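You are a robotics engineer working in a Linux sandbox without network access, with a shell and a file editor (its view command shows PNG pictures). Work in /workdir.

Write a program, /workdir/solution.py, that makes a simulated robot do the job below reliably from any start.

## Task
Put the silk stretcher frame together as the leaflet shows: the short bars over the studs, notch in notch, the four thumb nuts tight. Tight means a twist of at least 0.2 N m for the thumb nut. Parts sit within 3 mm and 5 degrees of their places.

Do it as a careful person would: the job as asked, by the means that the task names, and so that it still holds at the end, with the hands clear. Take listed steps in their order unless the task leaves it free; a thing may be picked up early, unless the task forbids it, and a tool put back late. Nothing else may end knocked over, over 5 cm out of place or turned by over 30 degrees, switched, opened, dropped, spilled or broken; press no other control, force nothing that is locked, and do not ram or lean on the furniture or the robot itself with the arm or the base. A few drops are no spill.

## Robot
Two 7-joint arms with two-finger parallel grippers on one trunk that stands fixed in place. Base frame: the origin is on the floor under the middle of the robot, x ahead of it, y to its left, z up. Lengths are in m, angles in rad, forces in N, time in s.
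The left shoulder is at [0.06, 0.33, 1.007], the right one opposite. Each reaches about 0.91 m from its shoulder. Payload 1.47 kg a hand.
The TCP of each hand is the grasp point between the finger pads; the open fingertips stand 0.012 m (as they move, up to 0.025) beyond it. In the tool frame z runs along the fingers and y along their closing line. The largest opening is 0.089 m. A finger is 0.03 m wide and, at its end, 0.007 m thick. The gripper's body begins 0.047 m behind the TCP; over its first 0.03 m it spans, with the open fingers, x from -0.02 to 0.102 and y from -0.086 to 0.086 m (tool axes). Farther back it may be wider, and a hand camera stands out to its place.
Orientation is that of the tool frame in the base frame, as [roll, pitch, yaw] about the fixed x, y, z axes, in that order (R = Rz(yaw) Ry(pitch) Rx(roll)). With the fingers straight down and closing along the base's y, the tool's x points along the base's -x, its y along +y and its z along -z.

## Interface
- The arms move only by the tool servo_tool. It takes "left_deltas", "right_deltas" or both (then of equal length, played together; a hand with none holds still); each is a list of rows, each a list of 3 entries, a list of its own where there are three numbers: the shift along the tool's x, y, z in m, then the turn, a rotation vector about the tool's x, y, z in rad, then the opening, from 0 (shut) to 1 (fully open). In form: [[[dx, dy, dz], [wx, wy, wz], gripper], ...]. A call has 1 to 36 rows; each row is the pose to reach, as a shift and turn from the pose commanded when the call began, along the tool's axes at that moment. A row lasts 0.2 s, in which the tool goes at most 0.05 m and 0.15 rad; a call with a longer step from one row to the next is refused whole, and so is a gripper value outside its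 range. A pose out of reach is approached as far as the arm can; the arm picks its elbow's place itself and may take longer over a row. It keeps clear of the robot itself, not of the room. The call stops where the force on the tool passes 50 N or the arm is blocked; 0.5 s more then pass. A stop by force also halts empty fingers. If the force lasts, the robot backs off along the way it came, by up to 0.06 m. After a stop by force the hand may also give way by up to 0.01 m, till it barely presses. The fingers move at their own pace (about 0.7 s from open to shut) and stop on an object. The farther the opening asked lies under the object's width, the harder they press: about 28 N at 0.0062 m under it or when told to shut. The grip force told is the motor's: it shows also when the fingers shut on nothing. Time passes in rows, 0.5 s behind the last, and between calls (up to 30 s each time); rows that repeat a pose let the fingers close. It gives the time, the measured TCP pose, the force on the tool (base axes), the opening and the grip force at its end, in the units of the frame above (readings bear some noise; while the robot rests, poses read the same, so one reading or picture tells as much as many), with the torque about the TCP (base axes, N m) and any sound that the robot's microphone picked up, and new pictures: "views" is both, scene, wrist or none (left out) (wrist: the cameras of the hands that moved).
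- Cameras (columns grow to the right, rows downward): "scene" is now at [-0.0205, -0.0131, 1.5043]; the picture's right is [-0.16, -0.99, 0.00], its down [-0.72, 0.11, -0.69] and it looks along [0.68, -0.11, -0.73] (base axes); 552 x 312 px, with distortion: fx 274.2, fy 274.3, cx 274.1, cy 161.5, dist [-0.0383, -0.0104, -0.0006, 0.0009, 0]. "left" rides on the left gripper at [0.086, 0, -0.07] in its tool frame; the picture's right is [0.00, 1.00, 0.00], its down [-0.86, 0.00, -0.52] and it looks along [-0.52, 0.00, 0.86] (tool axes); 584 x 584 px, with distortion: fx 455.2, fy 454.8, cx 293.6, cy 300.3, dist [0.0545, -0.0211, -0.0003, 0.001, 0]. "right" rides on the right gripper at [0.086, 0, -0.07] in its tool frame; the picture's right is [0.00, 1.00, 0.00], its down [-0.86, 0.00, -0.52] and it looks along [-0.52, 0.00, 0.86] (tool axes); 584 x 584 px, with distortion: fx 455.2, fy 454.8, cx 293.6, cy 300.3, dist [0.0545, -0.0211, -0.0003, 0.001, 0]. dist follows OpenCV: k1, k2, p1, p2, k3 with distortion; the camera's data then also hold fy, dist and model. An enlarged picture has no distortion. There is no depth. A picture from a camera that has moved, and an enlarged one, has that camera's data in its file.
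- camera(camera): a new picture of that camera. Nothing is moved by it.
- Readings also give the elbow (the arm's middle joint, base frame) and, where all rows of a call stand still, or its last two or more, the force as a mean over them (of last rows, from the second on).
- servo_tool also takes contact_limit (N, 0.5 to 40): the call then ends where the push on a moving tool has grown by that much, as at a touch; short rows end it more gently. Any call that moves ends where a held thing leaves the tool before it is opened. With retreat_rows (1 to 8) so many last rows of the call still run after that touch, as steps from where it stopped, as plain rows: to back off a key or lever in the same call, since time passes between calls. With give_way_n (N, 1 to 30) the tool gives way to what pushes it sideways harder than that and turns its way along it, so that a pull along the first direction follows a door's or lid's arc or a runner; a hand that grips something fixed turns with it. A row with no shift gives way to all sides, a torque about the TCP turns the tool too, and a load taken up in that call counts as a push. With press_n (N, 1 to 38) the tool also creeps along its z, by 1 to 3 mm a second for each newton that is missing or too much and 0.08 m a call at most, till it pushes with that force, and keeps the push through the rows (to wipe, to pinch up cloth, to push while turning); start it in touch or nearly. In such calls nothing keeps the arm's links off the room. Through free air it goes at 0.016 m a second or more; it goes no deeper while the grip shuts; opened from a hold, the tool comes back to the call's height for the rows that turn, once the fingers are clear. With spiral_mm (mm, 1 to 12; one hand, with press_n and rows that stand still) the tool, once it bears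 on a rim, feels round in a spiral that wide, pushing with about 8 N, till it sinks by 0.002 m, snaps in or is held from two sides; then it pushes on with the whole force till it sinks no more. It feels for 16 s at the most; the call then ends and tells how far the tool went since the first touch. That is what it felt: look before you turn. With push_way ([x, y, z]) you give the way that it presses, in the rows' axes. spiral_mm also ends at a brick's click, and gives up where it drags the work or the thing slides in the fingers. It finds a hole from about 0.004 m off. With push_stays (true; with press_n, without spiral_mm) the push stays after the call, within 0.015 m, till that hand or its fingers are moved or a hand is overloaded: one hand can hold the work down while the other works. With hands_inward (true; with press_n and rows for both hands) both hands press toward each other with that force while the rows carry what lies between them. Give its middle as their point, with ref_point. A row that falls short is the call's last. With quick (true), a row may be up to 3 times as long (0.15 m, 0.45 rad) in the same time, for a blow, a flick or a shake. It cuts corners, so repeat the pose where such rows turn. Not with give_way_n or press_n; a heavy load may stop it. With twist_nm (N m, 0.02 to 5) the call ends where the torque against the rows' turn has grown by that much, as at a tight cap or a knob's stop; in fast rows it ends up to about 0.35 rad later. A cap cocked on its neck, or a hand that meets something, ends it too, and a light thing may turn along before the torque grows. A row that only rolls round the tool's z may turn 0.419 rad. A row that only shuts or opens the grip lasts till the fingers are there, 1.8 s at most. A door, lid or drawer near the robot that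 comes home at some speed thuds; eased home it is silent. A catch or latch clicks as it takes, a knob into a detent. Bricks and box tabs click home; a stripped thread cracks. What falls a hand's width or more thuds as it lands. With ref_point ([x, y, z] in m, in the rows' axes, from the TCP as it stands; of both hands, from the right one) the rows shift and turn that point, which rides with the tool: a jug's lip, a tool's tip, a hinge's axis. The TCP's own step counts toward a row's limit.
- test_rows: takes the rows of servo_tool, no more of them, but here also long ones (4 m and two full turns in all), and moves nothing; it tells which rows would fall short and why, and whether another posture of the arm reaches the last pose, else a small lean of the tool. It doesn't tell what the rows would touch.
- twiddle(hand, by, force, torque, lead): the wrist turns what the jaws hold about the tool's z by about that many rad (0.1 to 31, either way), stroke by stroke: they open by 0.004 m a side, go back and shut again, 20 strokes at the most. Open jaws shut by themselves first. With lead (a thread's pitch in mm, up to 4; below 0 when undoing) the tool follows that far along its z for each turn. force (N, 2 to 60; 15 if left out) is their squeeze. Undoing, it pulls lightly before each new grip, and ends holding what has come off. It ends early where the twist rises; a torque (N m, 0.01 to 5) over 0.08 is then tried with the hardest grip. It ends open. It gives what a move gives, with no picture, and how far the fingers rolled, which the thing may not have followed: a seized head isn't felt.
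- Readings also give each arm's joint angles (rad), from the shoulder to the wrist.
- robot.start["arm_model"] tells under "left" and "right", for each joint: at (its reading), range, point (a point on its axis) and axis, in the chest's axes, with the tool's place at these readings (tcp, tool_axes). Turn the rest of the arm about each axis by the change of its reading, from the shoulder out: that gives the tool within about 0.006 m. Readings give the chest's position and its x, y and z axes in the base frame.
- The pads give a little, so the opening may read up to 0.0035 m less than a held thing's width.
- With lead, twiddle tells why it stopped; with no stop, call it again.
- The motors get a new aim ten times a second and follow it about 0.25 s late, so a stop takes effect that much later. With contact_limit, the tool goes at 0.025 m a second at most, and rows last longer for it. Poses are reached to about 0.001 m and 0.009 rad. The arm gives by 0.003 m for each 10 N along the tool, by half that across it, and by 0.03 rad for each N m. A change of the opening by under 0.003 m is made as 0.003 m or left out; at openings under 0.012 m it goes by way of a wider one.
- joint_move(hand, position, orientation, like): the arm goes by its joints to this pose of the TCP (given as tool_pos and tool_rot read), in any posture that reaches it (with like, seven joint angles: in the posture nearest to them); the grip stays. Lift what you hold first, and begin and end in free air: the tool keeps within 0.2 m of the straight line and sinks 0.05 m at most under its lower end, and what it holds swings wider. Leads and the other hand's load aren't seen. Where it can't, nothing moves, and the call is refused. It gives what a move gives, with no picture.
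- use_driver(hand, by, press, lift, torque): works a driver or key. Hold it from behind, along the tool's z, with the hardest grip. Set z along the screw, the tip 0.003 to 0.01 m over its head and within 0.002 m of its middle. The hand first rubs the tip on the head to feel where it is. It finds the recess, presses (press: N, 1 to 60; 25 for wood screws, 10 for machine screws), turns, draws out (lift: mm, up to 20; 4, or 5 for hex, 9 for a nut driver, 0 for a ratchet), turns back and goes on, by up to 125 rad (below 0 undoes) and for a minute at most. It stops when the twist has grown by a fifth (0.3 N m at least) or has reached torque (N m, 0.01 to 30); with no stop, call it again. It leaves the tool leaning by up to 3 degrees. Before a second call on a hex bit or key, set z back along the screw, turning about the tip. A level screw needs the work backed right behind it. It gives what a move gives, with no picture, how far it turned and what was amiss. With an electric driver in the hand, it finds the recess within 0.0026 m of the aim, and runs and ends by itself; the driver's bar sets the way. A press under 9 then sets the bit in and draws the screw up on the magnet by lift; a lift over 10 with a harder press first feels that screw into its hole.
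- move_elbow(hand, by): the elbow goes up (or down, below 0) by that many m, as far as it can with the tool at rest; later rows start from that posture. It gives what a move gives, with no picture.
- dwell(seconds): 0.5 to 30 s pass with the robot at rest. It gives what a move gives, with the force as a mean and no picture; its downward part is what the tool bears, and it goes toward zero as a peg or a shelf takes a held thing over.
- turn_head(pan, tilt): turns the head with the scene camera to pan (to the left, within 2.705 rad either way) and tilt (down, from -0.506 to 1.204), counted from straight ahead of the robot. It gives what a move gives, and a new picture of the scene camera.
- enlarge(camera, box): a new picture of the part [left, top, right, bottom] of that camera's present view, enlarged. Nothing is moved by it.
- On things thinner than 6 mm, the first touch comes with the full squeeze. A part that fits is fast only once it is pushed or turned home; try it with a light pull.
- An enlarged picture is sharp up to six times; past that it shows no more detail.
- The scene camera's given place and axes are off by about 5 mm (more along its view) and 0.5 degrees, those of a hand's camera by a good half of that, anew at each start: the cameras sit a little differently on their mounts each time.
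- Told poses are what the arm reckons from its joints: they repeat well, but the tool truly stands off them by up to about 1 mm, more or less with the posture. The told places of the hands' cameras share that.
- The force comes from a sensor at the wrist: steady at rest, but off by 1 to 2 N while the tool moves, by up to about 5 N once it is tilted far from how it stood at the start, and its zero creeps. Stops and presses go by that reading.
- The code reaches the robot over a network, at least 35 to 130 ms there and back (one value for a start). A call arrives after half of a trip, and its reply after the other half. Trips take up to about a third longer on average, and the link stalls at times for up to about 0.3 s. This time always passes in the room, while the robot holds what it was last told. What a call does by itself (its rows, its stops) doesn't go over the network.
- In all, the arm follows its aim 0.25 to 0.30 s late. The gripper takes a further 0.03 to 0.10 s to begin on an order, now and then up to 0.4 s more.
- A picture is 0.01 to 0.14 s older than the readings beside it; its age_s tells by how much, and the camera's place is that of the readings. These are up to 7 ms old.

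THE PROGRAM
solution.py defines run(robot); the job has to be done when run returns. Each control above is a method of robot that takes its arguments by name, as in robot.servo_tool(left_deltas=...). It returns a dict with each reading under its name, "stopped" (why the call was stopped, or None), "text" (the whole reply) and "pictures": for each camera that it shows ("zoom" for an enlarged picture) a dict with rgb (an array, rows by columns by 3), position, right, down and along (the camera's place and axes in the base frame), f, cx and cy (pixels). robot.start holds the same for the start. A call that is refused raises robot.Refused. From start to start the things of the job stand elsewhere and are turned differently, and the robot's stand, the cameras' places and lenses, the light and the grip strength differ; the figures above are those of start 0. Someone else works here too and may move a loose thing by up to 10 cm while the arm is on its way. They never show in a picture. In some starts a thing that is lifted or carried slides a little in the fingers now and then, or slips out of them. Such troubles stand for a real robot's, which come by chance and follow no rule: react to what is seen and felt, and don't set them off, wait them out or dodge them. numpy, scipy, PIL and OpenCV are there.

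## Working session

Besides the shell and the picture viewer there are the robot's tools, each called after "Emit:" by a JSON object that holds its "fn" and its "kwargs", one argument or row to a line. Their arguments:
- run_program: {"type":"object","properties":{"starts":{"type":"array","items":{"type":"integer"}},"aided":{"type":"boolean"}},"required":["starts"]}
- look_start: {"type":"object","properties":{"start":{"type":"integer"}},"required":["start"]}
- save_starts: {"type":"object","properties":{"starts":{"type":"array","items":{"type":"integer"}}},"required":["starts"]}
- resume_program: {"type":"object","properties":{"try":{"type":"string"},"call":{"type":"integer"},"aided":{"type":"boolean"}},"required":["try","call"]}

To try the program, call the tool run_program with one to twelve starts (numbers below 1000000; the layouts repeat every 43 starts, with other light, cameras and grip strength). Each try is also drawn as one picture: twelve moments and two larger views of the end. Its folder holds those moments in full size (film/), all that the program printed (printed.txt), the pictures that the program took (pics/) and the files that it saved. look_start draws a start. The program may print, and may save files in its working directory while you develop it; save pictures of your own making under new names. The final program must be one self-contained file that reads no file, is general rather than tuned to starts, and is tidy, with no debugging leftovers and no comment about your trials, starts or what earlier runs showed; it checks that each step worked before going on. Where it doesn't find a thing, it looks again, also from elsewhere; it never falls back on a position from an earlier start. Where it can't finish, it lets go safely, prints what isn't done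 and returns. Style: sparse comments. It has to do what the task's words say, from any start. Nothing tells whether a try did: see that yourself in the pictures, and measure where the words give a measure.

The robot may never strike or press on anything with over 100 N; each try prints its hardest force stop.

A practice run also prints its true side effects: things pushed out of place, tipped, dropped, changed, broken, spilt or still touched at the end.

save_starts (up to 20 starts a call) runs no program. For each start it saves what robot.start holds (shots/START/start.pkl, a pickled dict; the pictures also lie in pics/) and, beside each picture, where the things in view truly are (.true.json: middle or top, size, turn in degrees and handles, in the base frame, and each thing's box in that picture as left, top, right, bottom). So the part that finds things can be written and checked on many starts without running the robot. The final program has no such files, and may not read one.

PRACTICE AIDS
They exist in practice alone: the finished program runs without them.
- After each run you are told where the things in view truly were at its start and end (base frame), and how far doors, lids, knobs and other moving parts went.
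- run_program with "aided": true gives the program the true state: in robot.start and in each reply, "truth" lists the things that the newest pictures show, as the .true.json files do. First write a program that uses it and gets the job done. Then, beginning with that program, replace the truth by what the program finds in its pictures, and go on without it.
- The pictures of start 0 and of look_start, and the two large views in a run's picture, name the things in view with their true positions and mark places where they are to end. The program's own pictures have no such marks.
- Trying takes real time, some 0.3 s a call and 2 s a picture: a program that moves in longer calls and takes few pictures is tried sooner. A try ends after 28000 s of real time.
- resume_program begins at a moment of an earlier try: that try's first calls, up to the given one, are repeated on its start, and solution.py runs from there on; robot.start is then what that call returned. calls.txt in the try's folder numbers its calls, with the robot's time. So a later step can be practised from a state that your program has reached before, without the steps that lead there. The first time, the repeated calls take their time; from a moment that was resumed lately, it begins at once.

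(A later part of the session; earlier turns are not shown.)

```bash
cd /workdir && ls && wc -l src/*.py && cat build.sh && cat src/a_head.py
```

```text
__pycache__
build.sh
dev
pics
runs
shots
solution.py
src
start0
   86 src/a_head.py
  646 src/b_vision.py
  165 src/c_arm.py
  206 src/d_plan.py
  666 src/e_job.py
  138 src/z_dev.py
 1907 total
#!/bin/bash
# build.sh [final | resume STATE.pkl [survey]]
cd /workdir
if [ "$1" = final ]; then cat src/[a-e]_*.py | grep -v '# DEV$' | sed 's/  # FINAL$//' > solution.py
else cat src/[a-e]_*.py src/z_dev.py | grep -v '# FINAL$' > solution.py; fi
if [ "$1" = resume ]; then python -c "
import base64,zlib,sys
print('_RESUME, _RESURVEY =', repr(base64.b64encode(zlib.compress(open('$2','rb').read()))), ',', bool('$3'))" >> solution.py; fi
python -m py_compile solution.py && wc -l solution.py
if [ "$1" = short ]; then echo "SKIP_TIGHTEN = True" >> solution.py; fi
"""Assembles the silk stretcher frame: two long bars, two short bars, four thumb nuts."""
import itertools
from collections import namedtuple

import cv2
import numpy as np
from scipy import ndimage
from scipy.optimize import linear_sum_assignment
from scipy.spatial.transform import Rotation

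# Parts (m). A part's frame lies under its middle, with x along a bar.
HALF_LENGTH = {"long": 0.15, "short": 0.10, "nut": 0.0135}
HEIGHT = {"long": 0.018, "short": 0.018, "nut": 0.015}
COUNT = {"long": 2, "short": 2, "nut": 4}
NAME = {"long": "long bar", "short": "short bar", "nut": "thumb nut"}
BARS = ("long", "short")
HALF_WIDTH = 0.014
HALF_NOTCH, EDGE_ROUNDING = 0.0145, 0.0002
STUD_AT, STUD_TOP, STUD_RADIUS = 0.115, 0.028, 0.003
HOLE_AT, HOLE_RADIUS = 0.065, 0.0038
JOINT_AT = {"long": STUD_AT, "short": HOLE_AT}
NUT_RADIUS, NUT_BORE = 0.0132, 0.00325
COLLAR_RADIUS, COLLAR_HEIGHT, COLLAR_BORE = 0.008, 0.005, 0.0035
THREAD_START, THREAD_LEAD = 0.0235, 0.001 / (2 * np.pi)
TWIST_NEEDED, TWIST_WANTED = 0.24, 0.3

# Heights count from the bench top. Its rough height serves until each arm has measured it.
BENCH_HEIGHT = 0.9
TRAVEL, FINGER_ROOM = 0.078, 0.019
# Where the hands look from, in two rounds: beyond the bench's edge, outward, height, wrist angle.
STATIONS = (((0.07, 0.3, 0.25, -2.6), (0.07, 0.11, 0.25, -2.6)),
            ((0.13, 0.02, 0.2, -2.3), (0.15, 0.22, 0.2, -2.6), (0.12, 0.44, 0.22, 2.6)))
BOARD_COLOUR = np.array([160.0, 125.0, 95.0], np.float32)

# Robot
FULL_OPENING, LOOK_OPENING, STROKE_OPENING = 0.089, 0.055, 0.038
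TIP_LENGTH = 0.0253
WRIST_BACK, WRIST_ASIDE, ARM_LENGTH = 0.247, 0.076, 0.649
WRIST_RANGE, GREATEST_LEAN = 2.7, 1.15
CAMERA_AT = np.array([0.0863, 0.0, -0.07])
# Corners of the hand in its own axes, and the ground that the closed fingers need beside a part.
HAND = np.array([(x, way * y, z) for way in (1, -1) for x, y, z in (
    (0.015, 0.03, 0.02), (-0.015, 0.03, 0.02), (0.02, 0.068, -0.04), (-0.02, 0.068, -0.04), (0.035, 0.051, -0.08),
    (-0.035, 0.051, -0.08), (-0.06, 0.025, -0.1), (0.108, 0.022, -0.055), (0.06, 0.022, -0.06), (0.0, 0.05, -0.16))])
FINGERS = np.array(list(itertools.product(np.linspace(-0.015, 0.015, 7), (-0.024, -0.019, -0.014, 0.014, 0.019, 0.024), [0.0])))
DOWN = np.diag([-1.0, 1.0, -1.0])
UP = np.array([0.0, 0.0, 1.0])


class Setback(Exception):
    """A step did not go as planned; the scene has to be looked at again."""


def turn(vector):
    return Rotation.from_rotvec(vector).as_matrix()


def rot_z(angle):
    return turn([0.0, 0.0, angle])


def wrap(angle, period=2 * np.pi):
    return (angle + period / 2) % period - period / 2


def heading(angle):
    return np.array([np.cos(angle), np.sin(angle), 0.0])


def tool_axes(yaw, lean=0.0):
    """Fingers down; the camera sits opposite `yaw`, and `lean` tips the hand about its closing line."""
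    return rot_z(yaw) @ turn([0.0, lean, 0.0]) @ DOWN


def apart(one, other):
    """Distance seen from above."""
    return np.linalg.norm(np.asarray(one)[..., :2] - np.asarray(other)[..., :2], axis=-1)


def nearest(points, point):
    return points[np.argmin(apart(points, point))]


def without(things, *unwanted):
    return [thing for thing in things if all(thing is not other for other in unwanted)]
```

```bash
cd /workdir && cat src/b_vision.py
```

```text
X, Y, Z, YAW, PITCH, ROLL = range(6)
LIGHT, BRASS, WARM, WOOD = range(4)


class Part:
    def __init__(self, kind, pos, yaw=0.0, pitch=0.0, roll=0.0):
        self.kind, self.state = kind, np.array([*pos, yaw, pitch, roll], float)

    pos = property(lambda self: self.state[:3])
    yaw = property(lambda self: self.state[YAW])
    pitch = property(lambda self: self.state[PITCH])
    roll = property(lambda self: self.state[ROLL])
    tilt = property(lambda self: np.arccos(self.axes()[2, 2]))
    middle = property(lambda self: self.point(0.0, 0.0, 0.01 if self.kind == "nut" else 0.009))

    def copy(self):
        return Part(self.kind, self.pos, *self.state[YAW:])

    def axes(self):
        (c, cp, cr), (s, sp, sr) = np.cos(self.state[YAW:]), np.sin(self.state[YAW:])
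        return np.array([[c * cp, -s, c * sp], [s * cp, c, s * sp], [-sp, 0.0, cp]]) @ [[1, 0, 0], [0, cr, -sr], [0, sr, cr]]

    def point(self, along, across=0.0, up=0.0):
        return self.pos + self.axes() @ [along, across, up]

    def heights(self):
        """Its lowest and its highest point, studs aside."""
        along, across, up = self.axes()[2]
        if self.kind == "nut":
            levels, radii = np.array([0.0, COLLAR_HEIGHT, HEIGHT["nut"]]), np.array([COLLAR_RADIUS, NUT_RADIUS, NUT_RADIUS])
            spread = radii * np.hypot(along, across)
        else:
            levels, spread = np.array([0.0, HEIGHT[self.kind]]), abs(along) * HALF_LENGTH[self.kind] + abs(across) * HALF_WIDTH
        return self.pos[2] + (up * levels - spread).min(), self.pos[2] + (up * levels + spread).max()

    def is_perched(self):
        """Whether it lies on something other than the bench; a bar that is not upright counts as well."""
        low, high = self.heights()
        return low > 0.005 if self.kind == "nut" else high > HEIGHT[self.kind] + 0.006 or abs(self.roll) > 0.15

    def put(self, middle, yaw, pitch, roll=0.0):
        self.state[YAW:] = yaw, pitch, roll
        self.state[:3] += middle - self.middle
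        return self

    def rest_at(self, point, level=0.0):
        """Moves it, turned as it is, over the point, so that it rests on this level."""
        self.state[:3] += np.array([*point[:2], level]) - [*self.middle[:2], self.heights()[0]]
        return self

    def square_to(self, yaw):
        """Turns it as fingers do that close across this yaw."""
        if self.kind == "nut":
            up = self.axes()[:, 2]
            return self.put(self.middle, yaw, np.arctan2(up @ heading(yaw), up[2]))
        way, face = np.sign(np.cos(self.yaw - yaw)), round(self.roll / (np.pi / 2)) * np.pi / 2
        return self.put(self.middle, yaw + wrap(self.yaw - yaw, np.pi), way * self.pitch, way * face)

    def settle(self):
        """Rounds a freely fitted pose to lying on a face, where it nearly does. A nut's pitch ends at or below 0."""
        if self.kind == "nut":
            up, face = self.axes()[:, 2], round(self.tilt / (np.pi / 2)) * np.pi / 2
            self.put(self.middle, np.arctan2(-up[1], -up[0]), -(face if abs(self.tilt - face) < 0.2 else self.tilt))
        elif not self.is_perched():
            self.put(self.middle, self.yaw, 0.0)
        return self if self.is_perched() else self.rest_at(self.middle)

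    def distance(self, points):
        """Signed distance of points from the footprint, seen from above."""
        local = (np.asarray(points)[..., :2] - self.middle[:2]) @ rot_z(self.yaw)[:2, :2]
        if self.kind == "nut":
            return np.linalg.norm(local, axis=-1) - HALF_LENGTH["nut"]
        over = np.abs(local) - [HALF_LENGTH[self.kind], HALF_WIDTH]
        return np.linalg.norm(np.maximum(over, 0), axis=-1) + np.minimum(over.max(-1), 0)

    def joints(self):
        """Where a bar's two studs or holes are, at its foot."""
        return np.array([self.point(way * JOINT_AT[self.kind]) for way in (1, -1)])

    def rim(self):
        """Points that cover the footprint's outline."""
        if self.kind == "nut":
            local = ring(HALF_LENGTH["nut"], 12)[:, :2]
        else:
            half = HALF_LENGTH[self.kind]
            local = np.array(list(itertools.product(np.arange(-half, half + 1e-6, 0.01), (-HALF_WIDTH, 0, HALF_WIDTH))))
        return self.middle[:2] + local @ rot_z(self.yaw)[:2, :2].T


def ring(radius, count):
    angle = np.arange(count) * 2 * np.pi / count
    return radius * np.c_[np.cos(angle), np.sin(angle), np.zeros(count)]


class View:
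    """A picture with its camera. `mount` holds corrections to its place (3) and axes (3), and the bench height."""

    def __init__(self, picture, mount):
        self.told_eye = np.array(picture["position"], float)
        self.told_axes = Rotation.from_matrix(np.column_stack([picture[k] for k in ("right", "down", "along")])).as_matrix()
        self.focal = np.array([picture["f"], picture.get("fy", picture["f"])])
        self.centre = np.array([picture["cx"], picture["cy"]])
        self.dist = np.array(picture.get("dist", np.zeros(5)), float)
        self.mount = mount
        rgb = cv2.GaussianBlur(np.asarray(picture["rgb"], np.float32), (0, 0), 0.7)
        red, green, blue = np.moveaxis(rgb, -1, 0)
        brown = (red > 1.08 * green) & (green > 1.05 * blue) & (green > 50) & (green < 1.75 * blue)
        if brown.mean() > 0.02:
            rgb *= BOARD_COLOUR / np.median(rgb[brown & (green <= np.percentile(green[brown], 80))], axis=0)
        red, green, blue = np.moveaxis(rgb, -1, 0)
        warm = 600 * (red - blue) / (red + green + blue + 30)
        self.layers = np.dstack([(red + green) / 2, 1.5 * (green - blue), warm, np.minimum(warm, 60)])
        black = ((rgb.max(-1) < 95) & (red - blue < 16)).astype(np.uint8)
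        labels, _ = ndimage.label(cv2.morphologyEx(black, cv2.MORPH_OPEN, np.ones((5, 5))))
        fingers = np.isin(labels, np.setdiff1d(labels[-1], [0]))
        self.clear = 1 - cv2.dilate(fingers.astype(np.float32), np.ones((11, 11)))

    def camera(self):
        eye = self.told_eye + self.told_axes @ self.mount[:3] - self.mount[6] * UP
        return eye, self.told_axes @ turn(self.mount[3:6])

    def project(self, points):
        eye, axes = self.camera()
        local = (points - eye) @ axes
        depth = np.maximum(local[..., 2], 1e-3)
        x, y = local[..., 0] / depth, local[..., 1] / depth
        k1, k2, p1, p2, k3 = self.dist
        r2 = np.minimum(x * x + y * y, 2.0)
        gain = 1 + r2 * (k1 + r2 * (k2 + r2 * k3))
        bent = np.stack([x * gain + 2 * p1 * x * y + p2 * (r2 + 2 * x * x),
                         y * gain + p1 * (r2 + 2 * y * y) + 2 * p2 * x * y], -1)
        return bent * self.focal + self.centre

    def sees(self, points, others=()):
        """Which points lie in the picture, behind neither a finger nor one of the other parts."""
        seen = sample(self.clear, self.project(points)) > 0.99
        for other in others:
            top = other.heights()[1]
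            for level in (top, top - 0.007, top - 0.014):
                seen &= (points[..., 2] > level + 0.003) | (other.distance(self.at_level(points, level)) > 0.002)
        return seen

    def at_level(self, points, level):
        """Where the lines of sight through the points meet this level."""
        eye = self.camera()[0]
        return eye + (points - eye) * (level - eye[2]) / (points[..., 2:] - eye[2])


def sample(image, pixels):
    """Bilinear samples at an array of (column, row); zero outside the image."""
    flat = np.clip(pixels, -10, 1e4).astype(np.float32).reshape(-1, pixels.shape[-2], 2)
    return cv2.remap(image, flat, None, cv2.INTER_LINEAR).reshape(pixels.shape[:-1] + image.shape[2:])


def edge_rows(points, darker, group, layers=(LIGHT, WOOD), tangent=None):
    """Rows of: a point on an edge, the way from bright to dark, the tangent, the layers that show it and its group."""
    darker = np.broadcast_to(darker, points.shape)
    tangent = np.cross(UP, darker) if tangent is None else np.broadcast_to(tangent, points.shape)
    return np.c_[points, darker, tangent, np.tile([*layers, group], (len(points), 1))]


def flank_outline(kind, sign):
    """Edge rows of a bar's side face, the lower edge first. Groups: two long edges, two ends, two notches."""
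    top, across = HEIGHT[kind], sign * (HALF_WIDTH - EDGE_ROUNDING)
    xs = np.arange(0.004 - HALF_LENGTH[kind], HALF_LENGTH[kind] - 0.002, 0.003)
    outside = np.abs(np.abs(xs) - JOINT_AT[kind]) - HALF_NOTCH
    for group, way in enumerate((-1, 1)):
        cut = (outside < 0) & ((kind == "long") == (way > 0))
        points = np.c_[xs, np.full(len(xs), across), np.where(cut, top / 2, group * top)]
        rows = edge_rows(points, way * UP, group, tangent=heading(0.0))
        rows[cut, -1] = 4 + (xs[cut] < 0)
        yield rows[np.abs(outside) > 0.002]
        notch_foot = top / 2 * (kind == "long")
        for x, darker, low, high in ((HALF_LENGTH[kind], 1, 0.0, top), (JOINT_AT[kind] - HALF_NOTCH, 1, notch_foot, notch_foot + top / 2),
                                     (JOINT_AT[kind] + HALF_NOTCH, -1, notch_foot, notch_foot + top / 2)):
            wall = np.linspace([way * x, across, low + 0.0015], [way * x, across, high - 0.0015], 8)
            yield edge_rows(wall, way * darker * heading(0.0), 2 + group, tangent=UP)


def bar_outline(kind, eye, up):
    """Edge rows of a bar's lit faces, in its own frame, as are `eye` and `up`. Groups: two sides, two ends, two joints."""
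    def line(start, end, darker, group, count):
        points = np.linspace([*start, top], [*end, top], count)
        # A narrow strip of side face blurs into the top edge, so its lower edge is used then.
        strip = (eye - points) @ darker * top / max(eye[2], 0.03)
        points[(strip > 0) & (strip < 0.0015), 2] = 0.0
        return edge_rows(points, darker, group)

    if abs(up[1]) > 0.85:
        yield from flank_outline(kind, np.sign(up[1]))
        return
    top, half = HEIGHT[kind], HALF_WIDTH - EDGE_ROUNDING
    for group, sign in enumerate((1, -1)):
        ahead, aside = np.array([sign, 0, 0]), np.array([0, sign, 0])
        end = sign * (HALF_LENGTH[kind] - EDGE_ROUNDING)
        if up @ aside > 0.12 and eye @ aside > half:
            lower = next(flank_outline(kind, sign))
            lower[:, -1] = group
            yield lower
        else:
            yield line((-0.096, sign * half), (0.096, sign * half), aside, group, 49)
        yield line((end, -0.011), (end, 0.011), ahead, 2 + group, 12)
        if kind == "short":
            yield edge_rows(ring(HOLE_RADIUS, 20) + [sign * HOLE_AT, 0, top], -ring(1, 20), 4 + group, (LIGHT, LIGHT))
            continue
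        for way in (1, -1):
            wall = sign * (STUD_AT - way * (HALF_NOTCH + EDGE_ROUNDING))
            yield edge_rows(np.linspace([wall, -0.011, top], [wall, 0.011, top], 8), way * ahead, 2 + group)
            yield line((sign * 0.133, way * half), (sign * 0.147, way * half), way * aside * sign, 2 + group, 6)
        foot = STUD_AT * ahead
        away = np.arctan2(*(foot - eye)[1::-1])
        for flank in (heading(away + np.pi / 2), heading(away - np.pi / 2)):
            shank = foot + STUD_RADIUS * flank + np.outer(np.linspace(0.021, 0.026, 5), UP)
            yield edge_rows(shank, -flank, 4 + group, (WARM, LIGHT), UP + heading(away))
        cap = np.array([heading(away + angle) for angle in np.linspace(-1.1, 1.1, 9)])
        yield edge_rows(foot + STUD_RADIUS * cap + (STUD_TOP - 0.001) * UP, -cap, 4 + group, (WARM, LIGHT))


def nut_outline(eye, tilt):
    """Edge rows of a nut seen from `eye`, in the nut's frame. Groups: rim, bore, collar."""
    def silhouette(points, tangent, outward, group):
        """Those of the points that the nut's other step neither hides nor backs."""
        radius, low, high = steps[not group]
        ahead = (np.linspace(low, high, 8)[:, None, None] - points[:, 2:]) / (sight[2] + 1e-9)
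        bare = apart(points + ahead * sight, (0, 0)).min(0) > radius + 0.0008
        normal = np.cross(np.broadcast_to(tangent, points.shape), sight)
        normal *= np.sign((normal * outward).sum(1, keepdims=True)) / (np.linalg.norm(normal, axis=1, keepdims=True) + 1e-9)
        return edge_rows(points, normal, group, (BRASS, BRASS), tangent)[bare]

    top, radial = HEIGHT["nut"], ring(1, 48)
    steps = (NUT_RADIUS, COLLAR_HEIGHT, top), (COLLAR_RADIUS, 0.0, COLLAR_HEIGHT - 0.001)
    sight = (eye - top / 2 * UP) / np.linalg.norm(eye - top / 2 * UP)
    near = radial @ sight > 0
    if abs(sight[2]) > 0.3:
        bore = ring(NUT_BORE, 20) + top * UP if sight[2] > 0 else ring(COLLAR_BORE, 20) + 0.0007 * UP
        yield edge_rows(bore, -ring(1, 20), 1, (BRASS, LIGHT))
    if tilt < 0.3:
        yield edge_rows(NUT_RADIUS * radial + top * UP, radial, 0, (BRASS, LIGHT))
    elif tilt > np.pi - 0.3:
        yield edge_rows(NUT_RADIUS * radial + COLLAR_HEIGHT * UP, radial, 0, (BRASS, LIGHT))
        yield edge_rows(COLLAR_RADIUS * radial, radial, 2, (BRASS, LIGHT))[radial @ sight > 0.12]
    else:
        for radius, level, facing, group in ((NUT_RADIUS, top, 1, 0), (NUT_RADIUS, COLLAR_HEIGHT, -1, 0), (COLLAR_RADIUS, 0.0, -1, 2)):
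            outer = radial[near != (facing * sight[2] > 0)]
            yield silhouette(radius * outer + level * UP, np.cross(UP, outer), outer + facing * UP, group)
        for way in (1, -1):
            flank = heading(np.arctan2(sight[1], sight[0]) + way * np.pi / 2)
            yield silhouette(NUT_RADIUS * flank + np.outer(np.linspace(0.006, 0.014, 5), UP), UP, flank, 0)


class Edges:
    """The visible edge points of a part in one view, and where the picture shows them."""

    def __init__(self, part, view, others=()):
        self.part, self.view = part, view
        axes = part.axes()
        eye = (view.camera()[0] - part.pos) @ axes
        rows = np.vstack(list(nut_outline(eye, part.tilt) if part.kind == "nut" else bar_outline(part.kind, eye, axes[2])))
        rows = rows[view.sees(part.pos + rows[:, :3] @ axes.T, others)]
        self.local, self.layers, self.group = rows[:, :3], rows[:, 9:11].astype(int), rows[:, 11].astype(int)
        points = part.pos + self.local @ axes.T
        self.pixels = view.project(points)
        darker, tangent = (view.project(points + 1e-4 * rows[:, k:k + 3] @ axes.T) - self.pixels for k in (3, 6))
        normal = tangent[:, ::-1] * [1, -1] / (np.linalg.norm(tangent, axis=1, keepdims=True) + 1e-12)
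        self.scale = np.abs((darker * normal).sum(1)) / 1e-4 + 1e-6
        self.normal = normal * np.sign((darker * normal).sum(1))[:, None]
        self.found = np.zeros(len(rows), bool)
        self.sigma = np.hypot(0.35, 0.00012 * self.scale)

    def predicted(self):
        return self.view.project(self.part.pos + self.local @ self.part.axes().T)

    def drop(self, pixels, reach):
        """How much darker it gets across the edge at `pixels` (..., point, 2), over `reach` pixels each way."""
        gap = self.normal * reach[:, None]
        fall = sample(self.view.layers, pixels - gap) - sample(self.view.layers, pixels + gap)
< truncated lines 278-347 >
...1e-5)
        part.state -= 1e-5 * move
    grid = np.array(list(itertools.product(*[np.arange(-round(half / step), round(half / step) + 1) * step
                                             for half, step in ((along, 0.0012), (across, 0.0012), (swing, 0.012))])))
    fall = edges.drop(edges.pixels + np.tensordot(grid, np.array(slopes), 1), np.maximum(0.0011 * edges.scale, 1.3))
    part.state += grid[np.argmax(np.clip(fall, -10, 45) @ np.where(edges.group < 2, 1.0, 2.0))] @ moves


def locate(guess, view, reach=0.006, others=(), free=()):
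    """Fits a part near `guess` to a view. Gives its Edges, whose part holds the fitted pose."""
    part = guess.copy()
    is_bar = part.kind != "nut"
    if reach:
        search(part, view, others, reach, reach, min(6 * reach, 0.06) * is_bar)
    knobs = [([(part.state, index)], 0.003 if index <= Z else 0.03) for index in (X, Y, *((YAW,) if is_bar else ()), *free)]
    for span in (0.002, 0.0012, 0.0008):
        edges = Edges(part, view, others).snap(span)
        adjust([edges], knobs, 2)
    if is_bar and edges.found[edges.group >= 2].sum() < 6:
        along = part.axes()[:, 0]
        part.state[:3] -= (part.pos - guess.pos) @ along * along
    return edges


class Grid:
    """The bench seen from above: rows run along x, columns along y."""
    STEP = 0.002
    xs, ys = np.arange(0.2, 0.9, STEP), np.arange(-0.75, 0.7, STEP)
    points = np.stack(np.meshgrid(xs, ys, indexing="ij"), -1)

    @classmethod
    def lookup(cls, field, points):
        cells = (np.asarray(points)[..., :2] - cls.points[0, 0]) / cls.STEP
        return ndimage.map_coordinates(field, np.moveaxis(cells, -1, 0), order=1, mode="nearest")

    @classmethod
    def depth(cls, mask):
        """How far each cell lies inside the mask (below 0: outside)."""
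        return (ndimage.distance_transform_edt(mask) - ndimage.distance_transform_edt(~mask)) * cls.STEP

    @classmethod
    def flatten(cls, view, level):
        """The view's layers on the plane at `level`, and how sharply each cell is seen (0 where it is not)."""
        points = np.dstack([cls.points, np.full(cls.points.shape[:2], level)])
        pixels = view.project(points)
        eye = view.camera()[0]
        sharpness = (eye[2] - level) / np.linalg.norm(points - eye, axis=-1) ** 3
        return sample(view.layers, pixels), sharpness * (sample(view.clear, pixels) > 0.99)

    @classmethod
    def mosaic(cls, views, level):
        layers, sharpness = zip(*[cls.flatten(view, level) for view in views])
        best = np.argmax(sharpness, axis=0)
        merged = np.take_along_axis(np.array(layers), best[None, ..., None], 0)[0]
        return merged * (np.max(sharpness, axis=0) > 0)[..., None]


class Board:
    """The bare brown strip of the bench that the parts lie on."""

    def __init__(self, views):
        votes = np.zeros((2,) + Grid.points.shape[:2])
        for view in views:
            layers, sharpness = Grid.flatten(view, 0.0)
            votes += [sharpness * (layers[..., WARM] > 60) * (layers[..., LIGHT] > 40), sharpness]
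        labels, count = ndimage.label(ndimage.binary_opening(votes[0] > 0.4 * votes[1], iterations=3))
        if not count:
            raise Setback("the bench is not in view")
        mask = ndimage.binary_fill_holes(labels == 1 + np.argmax(np.bincount(labels.ravel())[1:]))
        self.front = np.median(Grid.xs[np.argmax(mask, 0)[mask.any(0)]])
        right = np.percentile(Grid.ys[np.argmax(mask, 1)[mask.any(1)]], 30)
        behind = ~mask & (Grid.points[..., 0] > self.front + 0.2) & (Grid.points[..., 1] > right + 0.04)
        self.inside, self.free = Grid.depth(mask), -Grid.depth(behind)

    def margin(self, points):
        return Grid.lookup(self.inside, points).min(-1)

    def room(self, points):
        """Distance of the points from whatever stands behind the strip; the leaflet there leans back."""
        return Grid.lookup(self.free, points - points[..., 2:] * [0.3, 0.0, 0.0]).min(-1)


def peaks(score, floor, apart, limit):
    top = (score == ndimage.maximum_filter(score, apart)) & (score > floor)
    cells = np.argwhere(top)
    return cells[np.argsort(-score[top])[:limit]]


def bar_candidates(views, near, level):
    """Places and directions in which a bright ridge of a bar's width runs for 0.2 m."""
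    layers = Grid.mosaic(views, level)
    light = np.where(layers[..., WARM] > 30, layers[..., LIGHT], BOARD_COLOUR[:2].mean())
    rows, columns = light.shape
    size = int(np.hypot(rows, columns)) + 1
    best, best_yaw = np.zeros_like(light), np.zeros_like(light)
    for degrees in range(0, 180, 3):
        warp = cv2.getRotationMatrix2D((columns / 2, rows / 2), degrees, 1.0)
        warp[:, 2] += [(size - columns) / 2, (size - rows) / 2]
        turned = cv2.warpAffine(light, warp, (size, size))
        inner = np.minimum(*(np.roll(cv2.blur(turned, (3, 5)), k, 0) for k in (3, -3)))
        outer = np.maximum(*(np.roll(cv2.blur(turned, (3, 3)), k, 0) for k in (10, -10)))
        ridge = np.clip(inner - outer, 0, 35)
        beyond = cv2.blur(ridge, (9, 1))
        score = cv2.blur(ridge, (99, 1)) - 0.1 * (np.roll(beyond, 56, 1) + np.roll(beyond, -56, 1))
        score = cv2.warpAffine(score, warp, (columns, rows), flags=cv2.INTER_LINEAR | cv2.WARP_INVERSE_MAP)
        best_yaw[score > best] = np.pi / 2 - np.radians(degrees)
        best = np.maximum(best, score)
    return [(np.array([*Grid.points[i, j], 0.0]), best_yaw[i, j]) for i, j in peaks(best * near, 14, 13, 14)]


def ring_mean(image, inner, outer):
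    radius = np.hypot(*np.mgrid[-11:12, -11:12]) * Grid.STEP
    band = (radius >= inner) & (radius < outer)
    return cv2.filter2D(np.ascontiguousarray(image), -1, band / band.sum())


def disc_candidates(view, near):
    """Places of a yellow or glaring disc with a darker bore."""
    layers, sharpness = Grid.flatten(view, HEIGHT["nut"])
    score = np.max([ring_mean(image, 0.005, 0.012) - np.maximum(ring_mean(image, 0.015, 0.021), ring_mean(image, 0, 0.0025))
                    for image in (layers[..., BRASS], layers[..., LIGHT])], axis=0)
    return [[*Grid.points[i, j], 0.0] for i, j in peaks(score * near * (sharpness > 0), 18, 9, 14)]


def brassiness(view, level):
    """How deep the yellow is within a nut's size of each place: about 0.75 for brass, under 0.5 for wood."""
    layers, sharpness = Grid.flatten(view, level)
    return ring_mean(layers[..., BRASS] / (layers[..., LIGHT] + 20) * (sharpness > 0), 0.003, 0.013)


def credibility(edges):
    """0 to 1: how well the fit shows a part of just this kind."""
    seen = [share for share in map(edges.support, range(6)) if share is not None]
    least, usual = (2, 2) if edges.part.kind == "nut" else (3, 6)
    if len(seen) < least:
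        return 0.0
    return float(np.mean(seen) * min(1.0, 0.3 + 1.5 * min(seen)) * min(1.0, len(seen) / usual) ** 0.25)


def borne_out(edges):
    """Whether an expected part is there, judged by what is in view of it."""
    groups = ((0,), (1, 2)) if edges.part.kind == "nut" else ((0, 1), (2, 3, 4, 5))
    seen = [share for share in (edges.support(*group) for group in groups) if share is not None]
    return bool(seen) and min(seen) > 0.55


def most_telling(part, views, others=()):
    return sorted(views, key=lambda view: -np.sqrt(Edges(part, view, others).scale).sum())[:2]


def best_fit(guess, views, reach, others=(), free=()):
    return max((locate(guess, view, reach, others, free) for view in most_telling(guess, views, others)), key=credibility)


def fit_freely(part, views, others=()):
    """Fits the whole pose of a part to several views at once. Gives how credible it is in each."""
    turns = (PITCH, ROLL) if part.kind == "nut" else (YAW, PITCH, ROLL)
    knobs = [([(part.state, index)], 0.005 if index <= Z else 0.1) for index in (X, Y, Z, *turns)]
    for span in (0.003, 0.002, 0.0012, 0.0008):
        matches = [Edges(part, view, others).snap(span) for view in views]
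        adjust(matches, knobs, 2)
    return [credibility(edges) for edges in matches]


def credible(fits):
    """The fits that show a part, the best first."""
    return sorted((edges for edges in fits if credibility(edges) > 0.72), key=lambda edges: -credibility(edges) - 1e-5 * edges.scale.mean())


def flat_bar_fits(views, board):
    return credible([best_fit(Part(kind, pos, yaw), views, 0.006, (), (Z, PITCH))
                     for pos, yaw in bar_candidates(views, board.inside > -0.02, HEIGHT["long"]) for kind in BARS])


def upright_nut_fits(views, board):
    return credible([locate(Part("nut", pos), view, 0.003) for view in views for pos in disc_candidates(view, board.inside > -0.006)])


def admit(parts, part):
    """Adds the part to the list, unless it is there already or its kind is complete."""
    def coincides(other):
        if "nut" in (part.kind, other.kind):
            return part.kind == other.kind and apart(part.middle, other.middle) < 0.014
        return other.distance(part.pos) < 0.004 and abs(wrap(part.yaw - other.yaw, np.pi)) < 0.3 and abs(part.pos[2] - other.pos[2]) < 0.012

    if lacks(parts, part.kind) and not any(map(coincides, parts)):
        parts.append(part)


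def lacks(parts, *kinds):
    return any(sum(part.kind == kind for part in parts) < COUNT[kind] for kind in kinds)


def flat_parts(views, board):
    """The parts that lie upright on the bench; this much can be told before the cameras are calibrated."""
    parts = []
    for edges in flat_bar_fits(views, board) + upright_nut_fits(views, board):
        admit(parts, locate(Part(edges.part.kind, edges.part.pos * [1, 1, 0], edges.part.yaw), edges.view, 0.004).part)
    return parts


def still_there(part, views, others):
    edges = best_fit(part, views, 0.008, others)
    if borne_out(edges) and credibility(edges) > 0.6:
        part.state[:] = edges.part.state
        return True
    return False


def bar_hints(views, board, parts):
    """Rough poses that may show a bar other than the known ones, the likeliest first."""
    hints = []
    for pos, yaw in bar_candidates(views, board.inside > -0.02, 0.024):
        spine = pos + np.outer(np.linspace(-0.09, 0.09, 19), heading(yaw))
        covered = [bar.distance(spine) < 0.006 for bar in parts + hints if bar.kind in BARS]
        if np.mean(np.any(covered, axis=0)) < 0.6:
            hints.append(Part("short", pos, yaw))
    return hints


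def bar_guesses(hint, view, parts):
    """Poses of the missing bars that would show in the view as the hint does, flat ones first."""
    lifts = (0.0, 0.012, 0.024, 0.036)
    attitudes = [*itertools.product((0.0, 0.28, -0.28), lifts, lifts), *itertools.product((np.pi / 2, -np.pi / 2), lifts[:2], lifts[:2])]
    for (roll, *rises), kind in itertools.product(attitudes, [kind for kind in BARS if lacks(parts, kind)]):
        top = Part(kind, np.zeros(3), roll=roll).rest_at(np.zeros(3)).heights()[1]
        one, other = (view.at_level(hint.point(way * HALF_LENGTH[kind], 0.0, 0.024), rise + top) for way, rise in zip((1, -1), rises))
        pitch = np.arctan2(rises[1] - rises[0], 2 * HALF_LENGTH[kind])
        bar = Part(kind, np.zeros(3), np.arctan2(*(one - other)[1::-1]), pitch, roll).rest_at((one + other) / 2, min(rises))
        search(bar, view, parts, 0.0, 0.009, 0.07)
        search(bar, view, parts, 0.04, 0.0)
        yield bar


def nut_hints(views, board, parts):
    """Rough places that may show a nut other than the known ones, the likeliest first."""
    clues = [(credibility(edges), edges.part.middle, edges.view) for edges in upright_nut_fits(views, board)]
    for view in views:
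        brass = brassiness(view, 0.012) * (board.inside > -0.025)
        clues += [(brass[i, j], np.array([*Grid.points[i, j], 0.012]), view) for i, j in peaks(brass, 0.48, 9, 6)]
    hints = []
    for _, point, view in sorted(clues, key=lambda clue: -clue[0]):
        is_known = any(apart(view.at_level(point, nut.middle[2]), nut.middle) < 0.016 for nut in parts if nut.kind == "nut")
        if not is_known and all(apart(point, hint.pos) > 0.02 for hint in hints):
            hints.append(Part("nut", point * [1, 1, 0]))
    return hints


def nut_guesses(hint, views, parts):
    """Poses of a nut on the yellowest spot near the hint, at several heights and lying in any way."""
    attitudes = [(0.0, 0.0), (0.0, -np.pi), *itertools.product(np.arange(12) * np.pi / 6, (-0.8, -np.pi / 2, -2.35))]
    near = apart(Grid.points, hint.middle) < 0.03
    for nut in (part for part in parts if part.kind == "nut"):
        near &= apart(Grid.points, nut.middle) > 0.02
    for level in (0.0, 0.012, 0.024):
        brass, view = max(((brassiness(view, level + 0.011) * near, view) for view in views), key=lambda pair: pair[0].max())
        spot = Grid.points[np.unravel_index(np.argmax(brass), brass.shape)] if brass.max() > 0.48 else hint.middle
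        for yaw, pitch in attitudes:
            nut = Part("nut", np.zeros(3), yaw, pitch).rest_at(spot, level)
            search(nut, view, parts, 0.006, 0.006)
            yield nut


def make_out(hint, views, parts):
    """The part that close views show near the hint, however it lies; None if there is none."""
    if hint.kind == "nut":
        guesses = nut_guesses(hint, views, parts)
    else:
        view = most_telling(hint, views)[0]
        ridges = [Part("short", *ridge) for ridge in bar_candidates([view], hint.distance(Grid.points) < 0.01, 0.024)]
        alike = [ridge for ridge in ridges if abs(wrap(ridge.yaw - hint.yaw, np.pi)) < 0.2]
        guesses = bar_guesses((alike + [hint])[0], view, parts)
    best, best_score = None, 0.55
    for part in guesses:
        score = np.mean(fit_freely(part, views, parts))
        if score > best_score and part.heights()[0] > -0.004:
            best, best_score = part, score
    note("made out", best and best.kind, best and best.state * 1e3, best and best.tilt, best_score)  # DEV
    return best and best.settle()


def calibrate(parts, views):
    """Fits the views' common mount together with the parts. Gives the matches that it rests on."""
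    mount = views[0].mount
    matches, knobs = [], [([(mount, index)], spread) for index, spread in enumerate([0.004] * 3 + [0.01] * 3 + [0.02])]
    for part in parts:
        fits = [locate(part, view, 0.012, without(parts, part), (Z, PITCH)) for view in views]
        fits = [edges for edges in fits if credibility(edges) > 0.55]
        if fits:
            part.state[[X, Y]] = np.mean([edges.part.pos[:2] for edges in fits], axis=0)
            for edges in fits:
                edges.part = part
            matches += fits
            knobs += [([(part.state, index)], spread) for index, spread in ((X, 0.02), (Y, 0.02), (YAW, 0.1))]
    if matches:
        adjust(matches, knobs, 8)
        for span in (0.0012, 0.0008):
            matches = [Edges(edges.part, edges.view).snap(span) for edges in matches]
            adjust(matches, knobs, 3)
    return matches
```

```bash
cd /workdir && sed -n 275,352p src/b_vision.py; cat src/c_arm.py
```

```text
        """How much darker it gets across the edge at `pixels` (..., point, 2), over `reach` pixels each way."""
        gap = self.normal * reach[:, None]
        fall = sample(self.view.layers, pixels - gap) - sample(self.view.layers, pixels + gap)
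        index = np.arange(len(self.local))
        fall = np.maximum(fall[..., index, self.layers[:, 0]], fall[..., index, self.layers[:, 1]])
        return fall * (sample(self.view.clear, pixels) > 0.99)

    def snap(self, span):
        """Moves each point to the strongest edge within `span` metres."""
        if not len(self.local):
            return self
        steps = np.linspace(-1, 1, 25)
        reach = np.maximum(span * self.scale, 2.0)
        offsets = steps[:, None] * reach
        fall = self.drop(self.pixels + offsets[..., None] * self.normal, np.clip(0.0004 * self.scale, 1.0, 2.0))
        best = np.argmax(fall * (1 - 0.3 * steps[:, None] ** 2), axis=0)
        index = np.arange(len(best))
        peak = fall[best, index]
        weight = np.maximum(fall - 0.6 * peak, 0) * (np.abs(offsets - offsets[best, index]) < 2.5)
        self.pixels = self.pixels + self.normal * ((weight * offsets).sum(0) / (weight.sum(0) + 1e-9))[:, None]
        self.found = (peak > 7) & (best > 0) & (best < len(steps) - 1)
        return self

    def misfit(self):
        return ((self.predicted() - self.pixels) * self.normal).sum(1) / self.sigma

    def support(self, *groups):
        """Share of the visible points (of these groups) that the picture bears out; None if too few are in view."""
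        chosen = np.isin(self.group, groups) if groups else np.ones(len(self.group), bool)
        if chosen.sum() < 8:
            return None
        return float((self.found & (np.abs(self.misfit()) < 3.0))[chosen].mean())


def adjust(matches, knobs, rounds=4):
    """Robust least squares. A knob is ([(array, index), ...], spread of its prior)."""
    def shift(slots, amount):
        for array, index in slots:
            array[index] += amount

    def residuals():
        return np.concatenate([m.misfit()[m.found] for m in matches])

    prior = np.array([spread for _, spread in knobs]) ** -2.0
    moved = np.zeros(len(knobs))
    for _ in range(rounds):
        base = residuals()
        if len(base) < 6:
            return
        columns = []
        for slots, _ in knobs:
            shift(slots, 1e-5)
            columns.append((residuals() - base) / 1e-5)
            shift(slots, -1e-5)
        slope = np.array(columns)
        weight = 1 / (1 + (base / max(1.5, 1.5 * np.median(np.abs(base)))) ** 2)
        step = -np.linalg.solve((slope * weight) @ slope.T + np.diag(prior), (slope * weight) @ base + prior * moved)
        moved += step
        for (slots, _), amount in zip(knobs, step):
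            shift(slots, amount)


def search(part, view, others, along, across, swing=0.0):
    """Moves the part to the best of a grid of poses, up to so far along it, across it and round."""
    edges = Edges(part, view, others)
    if len(edges.local) < 12:
        return
    moves = np.zeros((3, 6))
    moves[:2, :3], moves[2, YAW] = rot_z(part.yaw).T[:2], 1.0
    slopes = []
    for move in moves:
        part.state += 1e-5 * move
        slopes.append((edges.predicted() - edges.pixels) / 1e-5)
        part.state -= 1e-5 * move
    grid = np.array(list(itertools.product(*[np.arange(-round(half / step), round(half / step) + 1) * step
                                             for half, step in ((along, 0.0012), (across, 0.0012), (swing, 0.012))])))
    fall = edges.drop(edges.pixels + np.tensordot(grid, np.array(slopes), 1), np.maximum(0.0011 * edges.scale, 1.3))
    part.state += grid[np.argmax(np.clip(fall, -10, 45) @ np.where(edges.group < 2, 1.0, 2.0))] @ moves


class Arm:
    """One arm, with the part that it holds. A pose is (position, yaw, lean)."""

    def __init__(self, robot, name):
        self.robot, self.name = robot, name
        self.side = 1.0 if name == "left" else -1.0
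        self.mount = np.r_[np.zeros(6), BENCH_HEIGHT]
        first_joint = robot.start["arm_model"][name]["point"][0]
        self.shoulder = np.array(robot.start["chest position"]) + first_joint - BENCH_HEIGHT * UP
        self.opening = FULL_OPENING
        self.load = self.load_offset = self.load_yaw = self.load_pitch = self.fit_error = None
        self.biases = []
        self.read(robot.start)
        self.aim = self.told, self.axes

    pos = property(lambda self: self.told - self.mount[6] * UP)

    def read(self, reply):
        def get(key):
            return np.array(reply[f"{self.name}_{key}"], float)

        self.reply = reply
        self.joints, self.torque, self.width = get("joint angles"), get("torque"), float(get("width"))
        self.axes = Rotation.from_euler("xyz", get("tool_rot")).as_matrix()
        # The position readings are brought into line with the camera's told place.
        picture = (reply.get("pictures") or {}).get(self.name)
        if picture:
            self.biases.append(picture["position"] - self.axes @ CAMERA_AT - get("tool_pos"))
        self.told = get("tool_pos") + (self.biases[-1] if picture else np.mean(self.biases, axis=0))
        self.lean = np.arctan2(self.axes[2, 0], -self.axes[2, 2])
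        yaw = np.arctan2(-self.axes[0, 1], self.axes[1, 1])
        self.yaw = self.unwound(self.pos, yaw, self.side * self.joints[6])
        if self.load:
            self.load.put(self.pos + self.axes @ self.load_offset, self.yaw + self.load_yaw, self.lean + self.load_pitch, self.load.roll)

    def bearing(self, pos):
        return np.arctan2(pos[1] - self.shoulder[1], pos[0] - self.shoulder[0])

    def yaw_for(self, pos, wrist):
        return self.bearing(pos) + np.pi + wrist

    def wrist_angle(self, pos, yaw):
        return wrap(yaw - self.yaw_for(pos, 0.0))

    def unwound(self, pos, yaw, wrist=0.0):
        """The same yaw, counted so that going straight to it never crosses the last joint's stop."""
        return self.yaw_for(pos, wrist + wrap(self.wrist_angle(pos, yaw) - wrist))

    def spare_reach(self, pos, yaw=0.0, lean=0.0):
        along = tool_axes(yaw, lean)[:, 2] if lean else -UP
        span = pos - WRIST_BACK * along - self.shoulder
        axial = span @ along
        stretch = np.hypot(np.sqrt(span @ span - axial ** 2) - WRIST_ASIDE, axial)
        return min(ARM_LENGTH - stretch, self.side * pos[1] + 0.26)

    def reaches(self, point):
        return self.spare_reach(np.array([*point[:2], TRAVEL])) > 0.012

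    def look(self):
        pictures = self.robot.camera(camera=self.name)["pictures"]
        self.read({**self.reply, "pictures": pictures})
        picture = pictures[self.name]
        note("pic", keep(picture, self))  # DEV
        return View(picture, self.mount)

    def row(self, shift=(0.0, 0.0, 0.0), spin=(0.0, 0.0, 0.0)):
        return [np.asarray(shift).tolist(), np.asarray(spin).tolist(), min(self.opening / FULL_OPENING, 1.0)]

    def servo(self, rows, trust=0.0, **options):
        """Plays rows; gives whether they were stopped. Rows count from the commanded pose, so that is tracked."""
        reply = self.robot.servo_tool(**{f"{self.name}_deltas": rows}, views="none", **options)
        self.read(reply)
        pos, axes = self.aim[0] + self.aim[1] @ rows[-1][0], self.aim[1] @ turn(rows[-1][1])
        lag, twist = self.told - pos, Rotation.from_matrix(axes.T @ self.axes).as_rotvec()
        if reply["stopped"] or np.linalg.norm(lag) > 0.005:
            trust = 1.0
        self.aim = pos + trust * lag, axes @ turn(trust * twist)
        if self.load and self.width < 0.012:
            kind, self.load = self.load.kind, None
            raise Setback(f"the {NAME[kind]} slipped out of the fingers")
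        return bool(reply["stopped"])

    def follow(self, poses, step, **options):
        """Goes through the poses along straight lines; gives whether it was stopped."""
        last = np.r_[self.aim[0] - self.mount[6] * UP, self.yaw, self.lean]
        path = []
        for pose in poses:
            gap = np.r_[tuple(pose)] - last
            count = int(np.ceil(max(np.linalg.norm(gap[:3]) / step, np.linalg.norm(gap[3:]) / 0.125, 1e-6)))
            path += [last + gap * k / count for k in range(1, count + 1)]
            last = path[-1]
        path.append(last)
        while path:
            count = 1
            while count < min(len(path), 36) and abs(path[count][3] - self.yaw) < 2.8:
                count += 1
            pos, axes = self.aim
            rows = [self.row((q[:3] + self.mount[6] * UP - pos) @ axes, Rotation.from_matrix(axes.T @ tool_axes(*q[3:])).as_rotvec())
                    for q in path[:count]]
            path = path[count:]
            if self.servo(rows, 0.0 if options or path else 0.3, **options):
                return True
        return False

    def gets_to(self, *poses, step=0.04):
        if self.follow(poses, step):
            raise Setback(f"the {self.name} arm met something on its way")
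        if np.linalg.norm(self.pos - poses[-1][0]) > 0.008:  # DEV
            note("stop", self.pos, poses[-1], self.joints, [l for l in self.reply["text"].splitlines() if "reach" in l])  # DEV
        return np.linalg.norm(self.pos - poses[-1][0]) <= 0.008

    def go(self, *poses, step=0.04):
        if not self.gets_to(*poses, step=step):
            raise Setback(f"the {self.name} arm fell short")

    def is_twisted(self):
        """Whether the shoulder joints have wound up against each other. With a load, more of that is put up with."""
        return abs(self.joints[0]) > 2.5 or (abs(self.joints[2]) > 0.9 and not self.load)

    def untwist(self, pos, yaw):
        """Goes by the joints to a pose in free air, with the elbow upright; gives whether there was a way."""
        posture = [-self.side * self.bearing(pos), 0.0, 0.0, 1.6, 0.0, 1.6, self.side * self.wrist_angle(pos, yaw)]
        try:
            self.read(self.robot.joint_move(hand=self.name, position=(pos + self.mount[6] * UP).tolist(), like=posture,
                                            orientation=Rotation.from_matrix(tool_axes(yaw)).as_euler("xyz").tolist()))
        except self.robot.Refused:
            note("untwist refused", self.name, self.pos, pos, self.joints)  # DEV
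            return False
        note("untwisted", self.name, self.pos, self.joints)  # DEV
        self.aim = self.told, self.axes
        return True

    def rise_to(self, height):
        if self.pos[2] < height:
            self.go((np.array([*self.pos[:2], height]), self.yaw, self.lean), step=0.015)

    def lower(self, pose, beyond=0.0, force=4.0, step=0.002):
        """Feels its way down to the pose, or a little beyond; gives how far above the pose it ended."""
        pos, yaw, lean = pose
        self.follow([(pos - beyond * UP, yaw, lean)], step, contact_limit=force)
        return self.pos[2] - pos[2]

    def set_opening(self, opening):
        self.opening = opening
        self.servo([self.row()])

    def hold(self, part):
        """Notes where the part lies in the hand; from now on it rides along."""
        self.load = part.square_to(self.yaw)
        self.load_offset = (part.middle - self.pos) @ self.axes
        self.load_yaw, self.load_pitch = part.yaw - self.yaw, part.pitch - self.lean

    def pose_for(self, target, yaw, height=0.0):
        """The pose near `yaw` that brings the held part to the target, or so much higher."""
        if target.kind != "nut":
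            yaw += wrap(target.yaw - self.load_yaw - yaw, np.pi)
        lean = wrap(target.pitch - self.load_pitch)
        pos = target.middle + height * UP - tool_axes(yaw, lean) @ self.load_offset
        return pos, self.unwound(pos, yaw), lean

    def release(self, gap=0.005):
        self.load = None
        self.set_opening(min(self.width + 2 * gap, FULL_OPENING))
```

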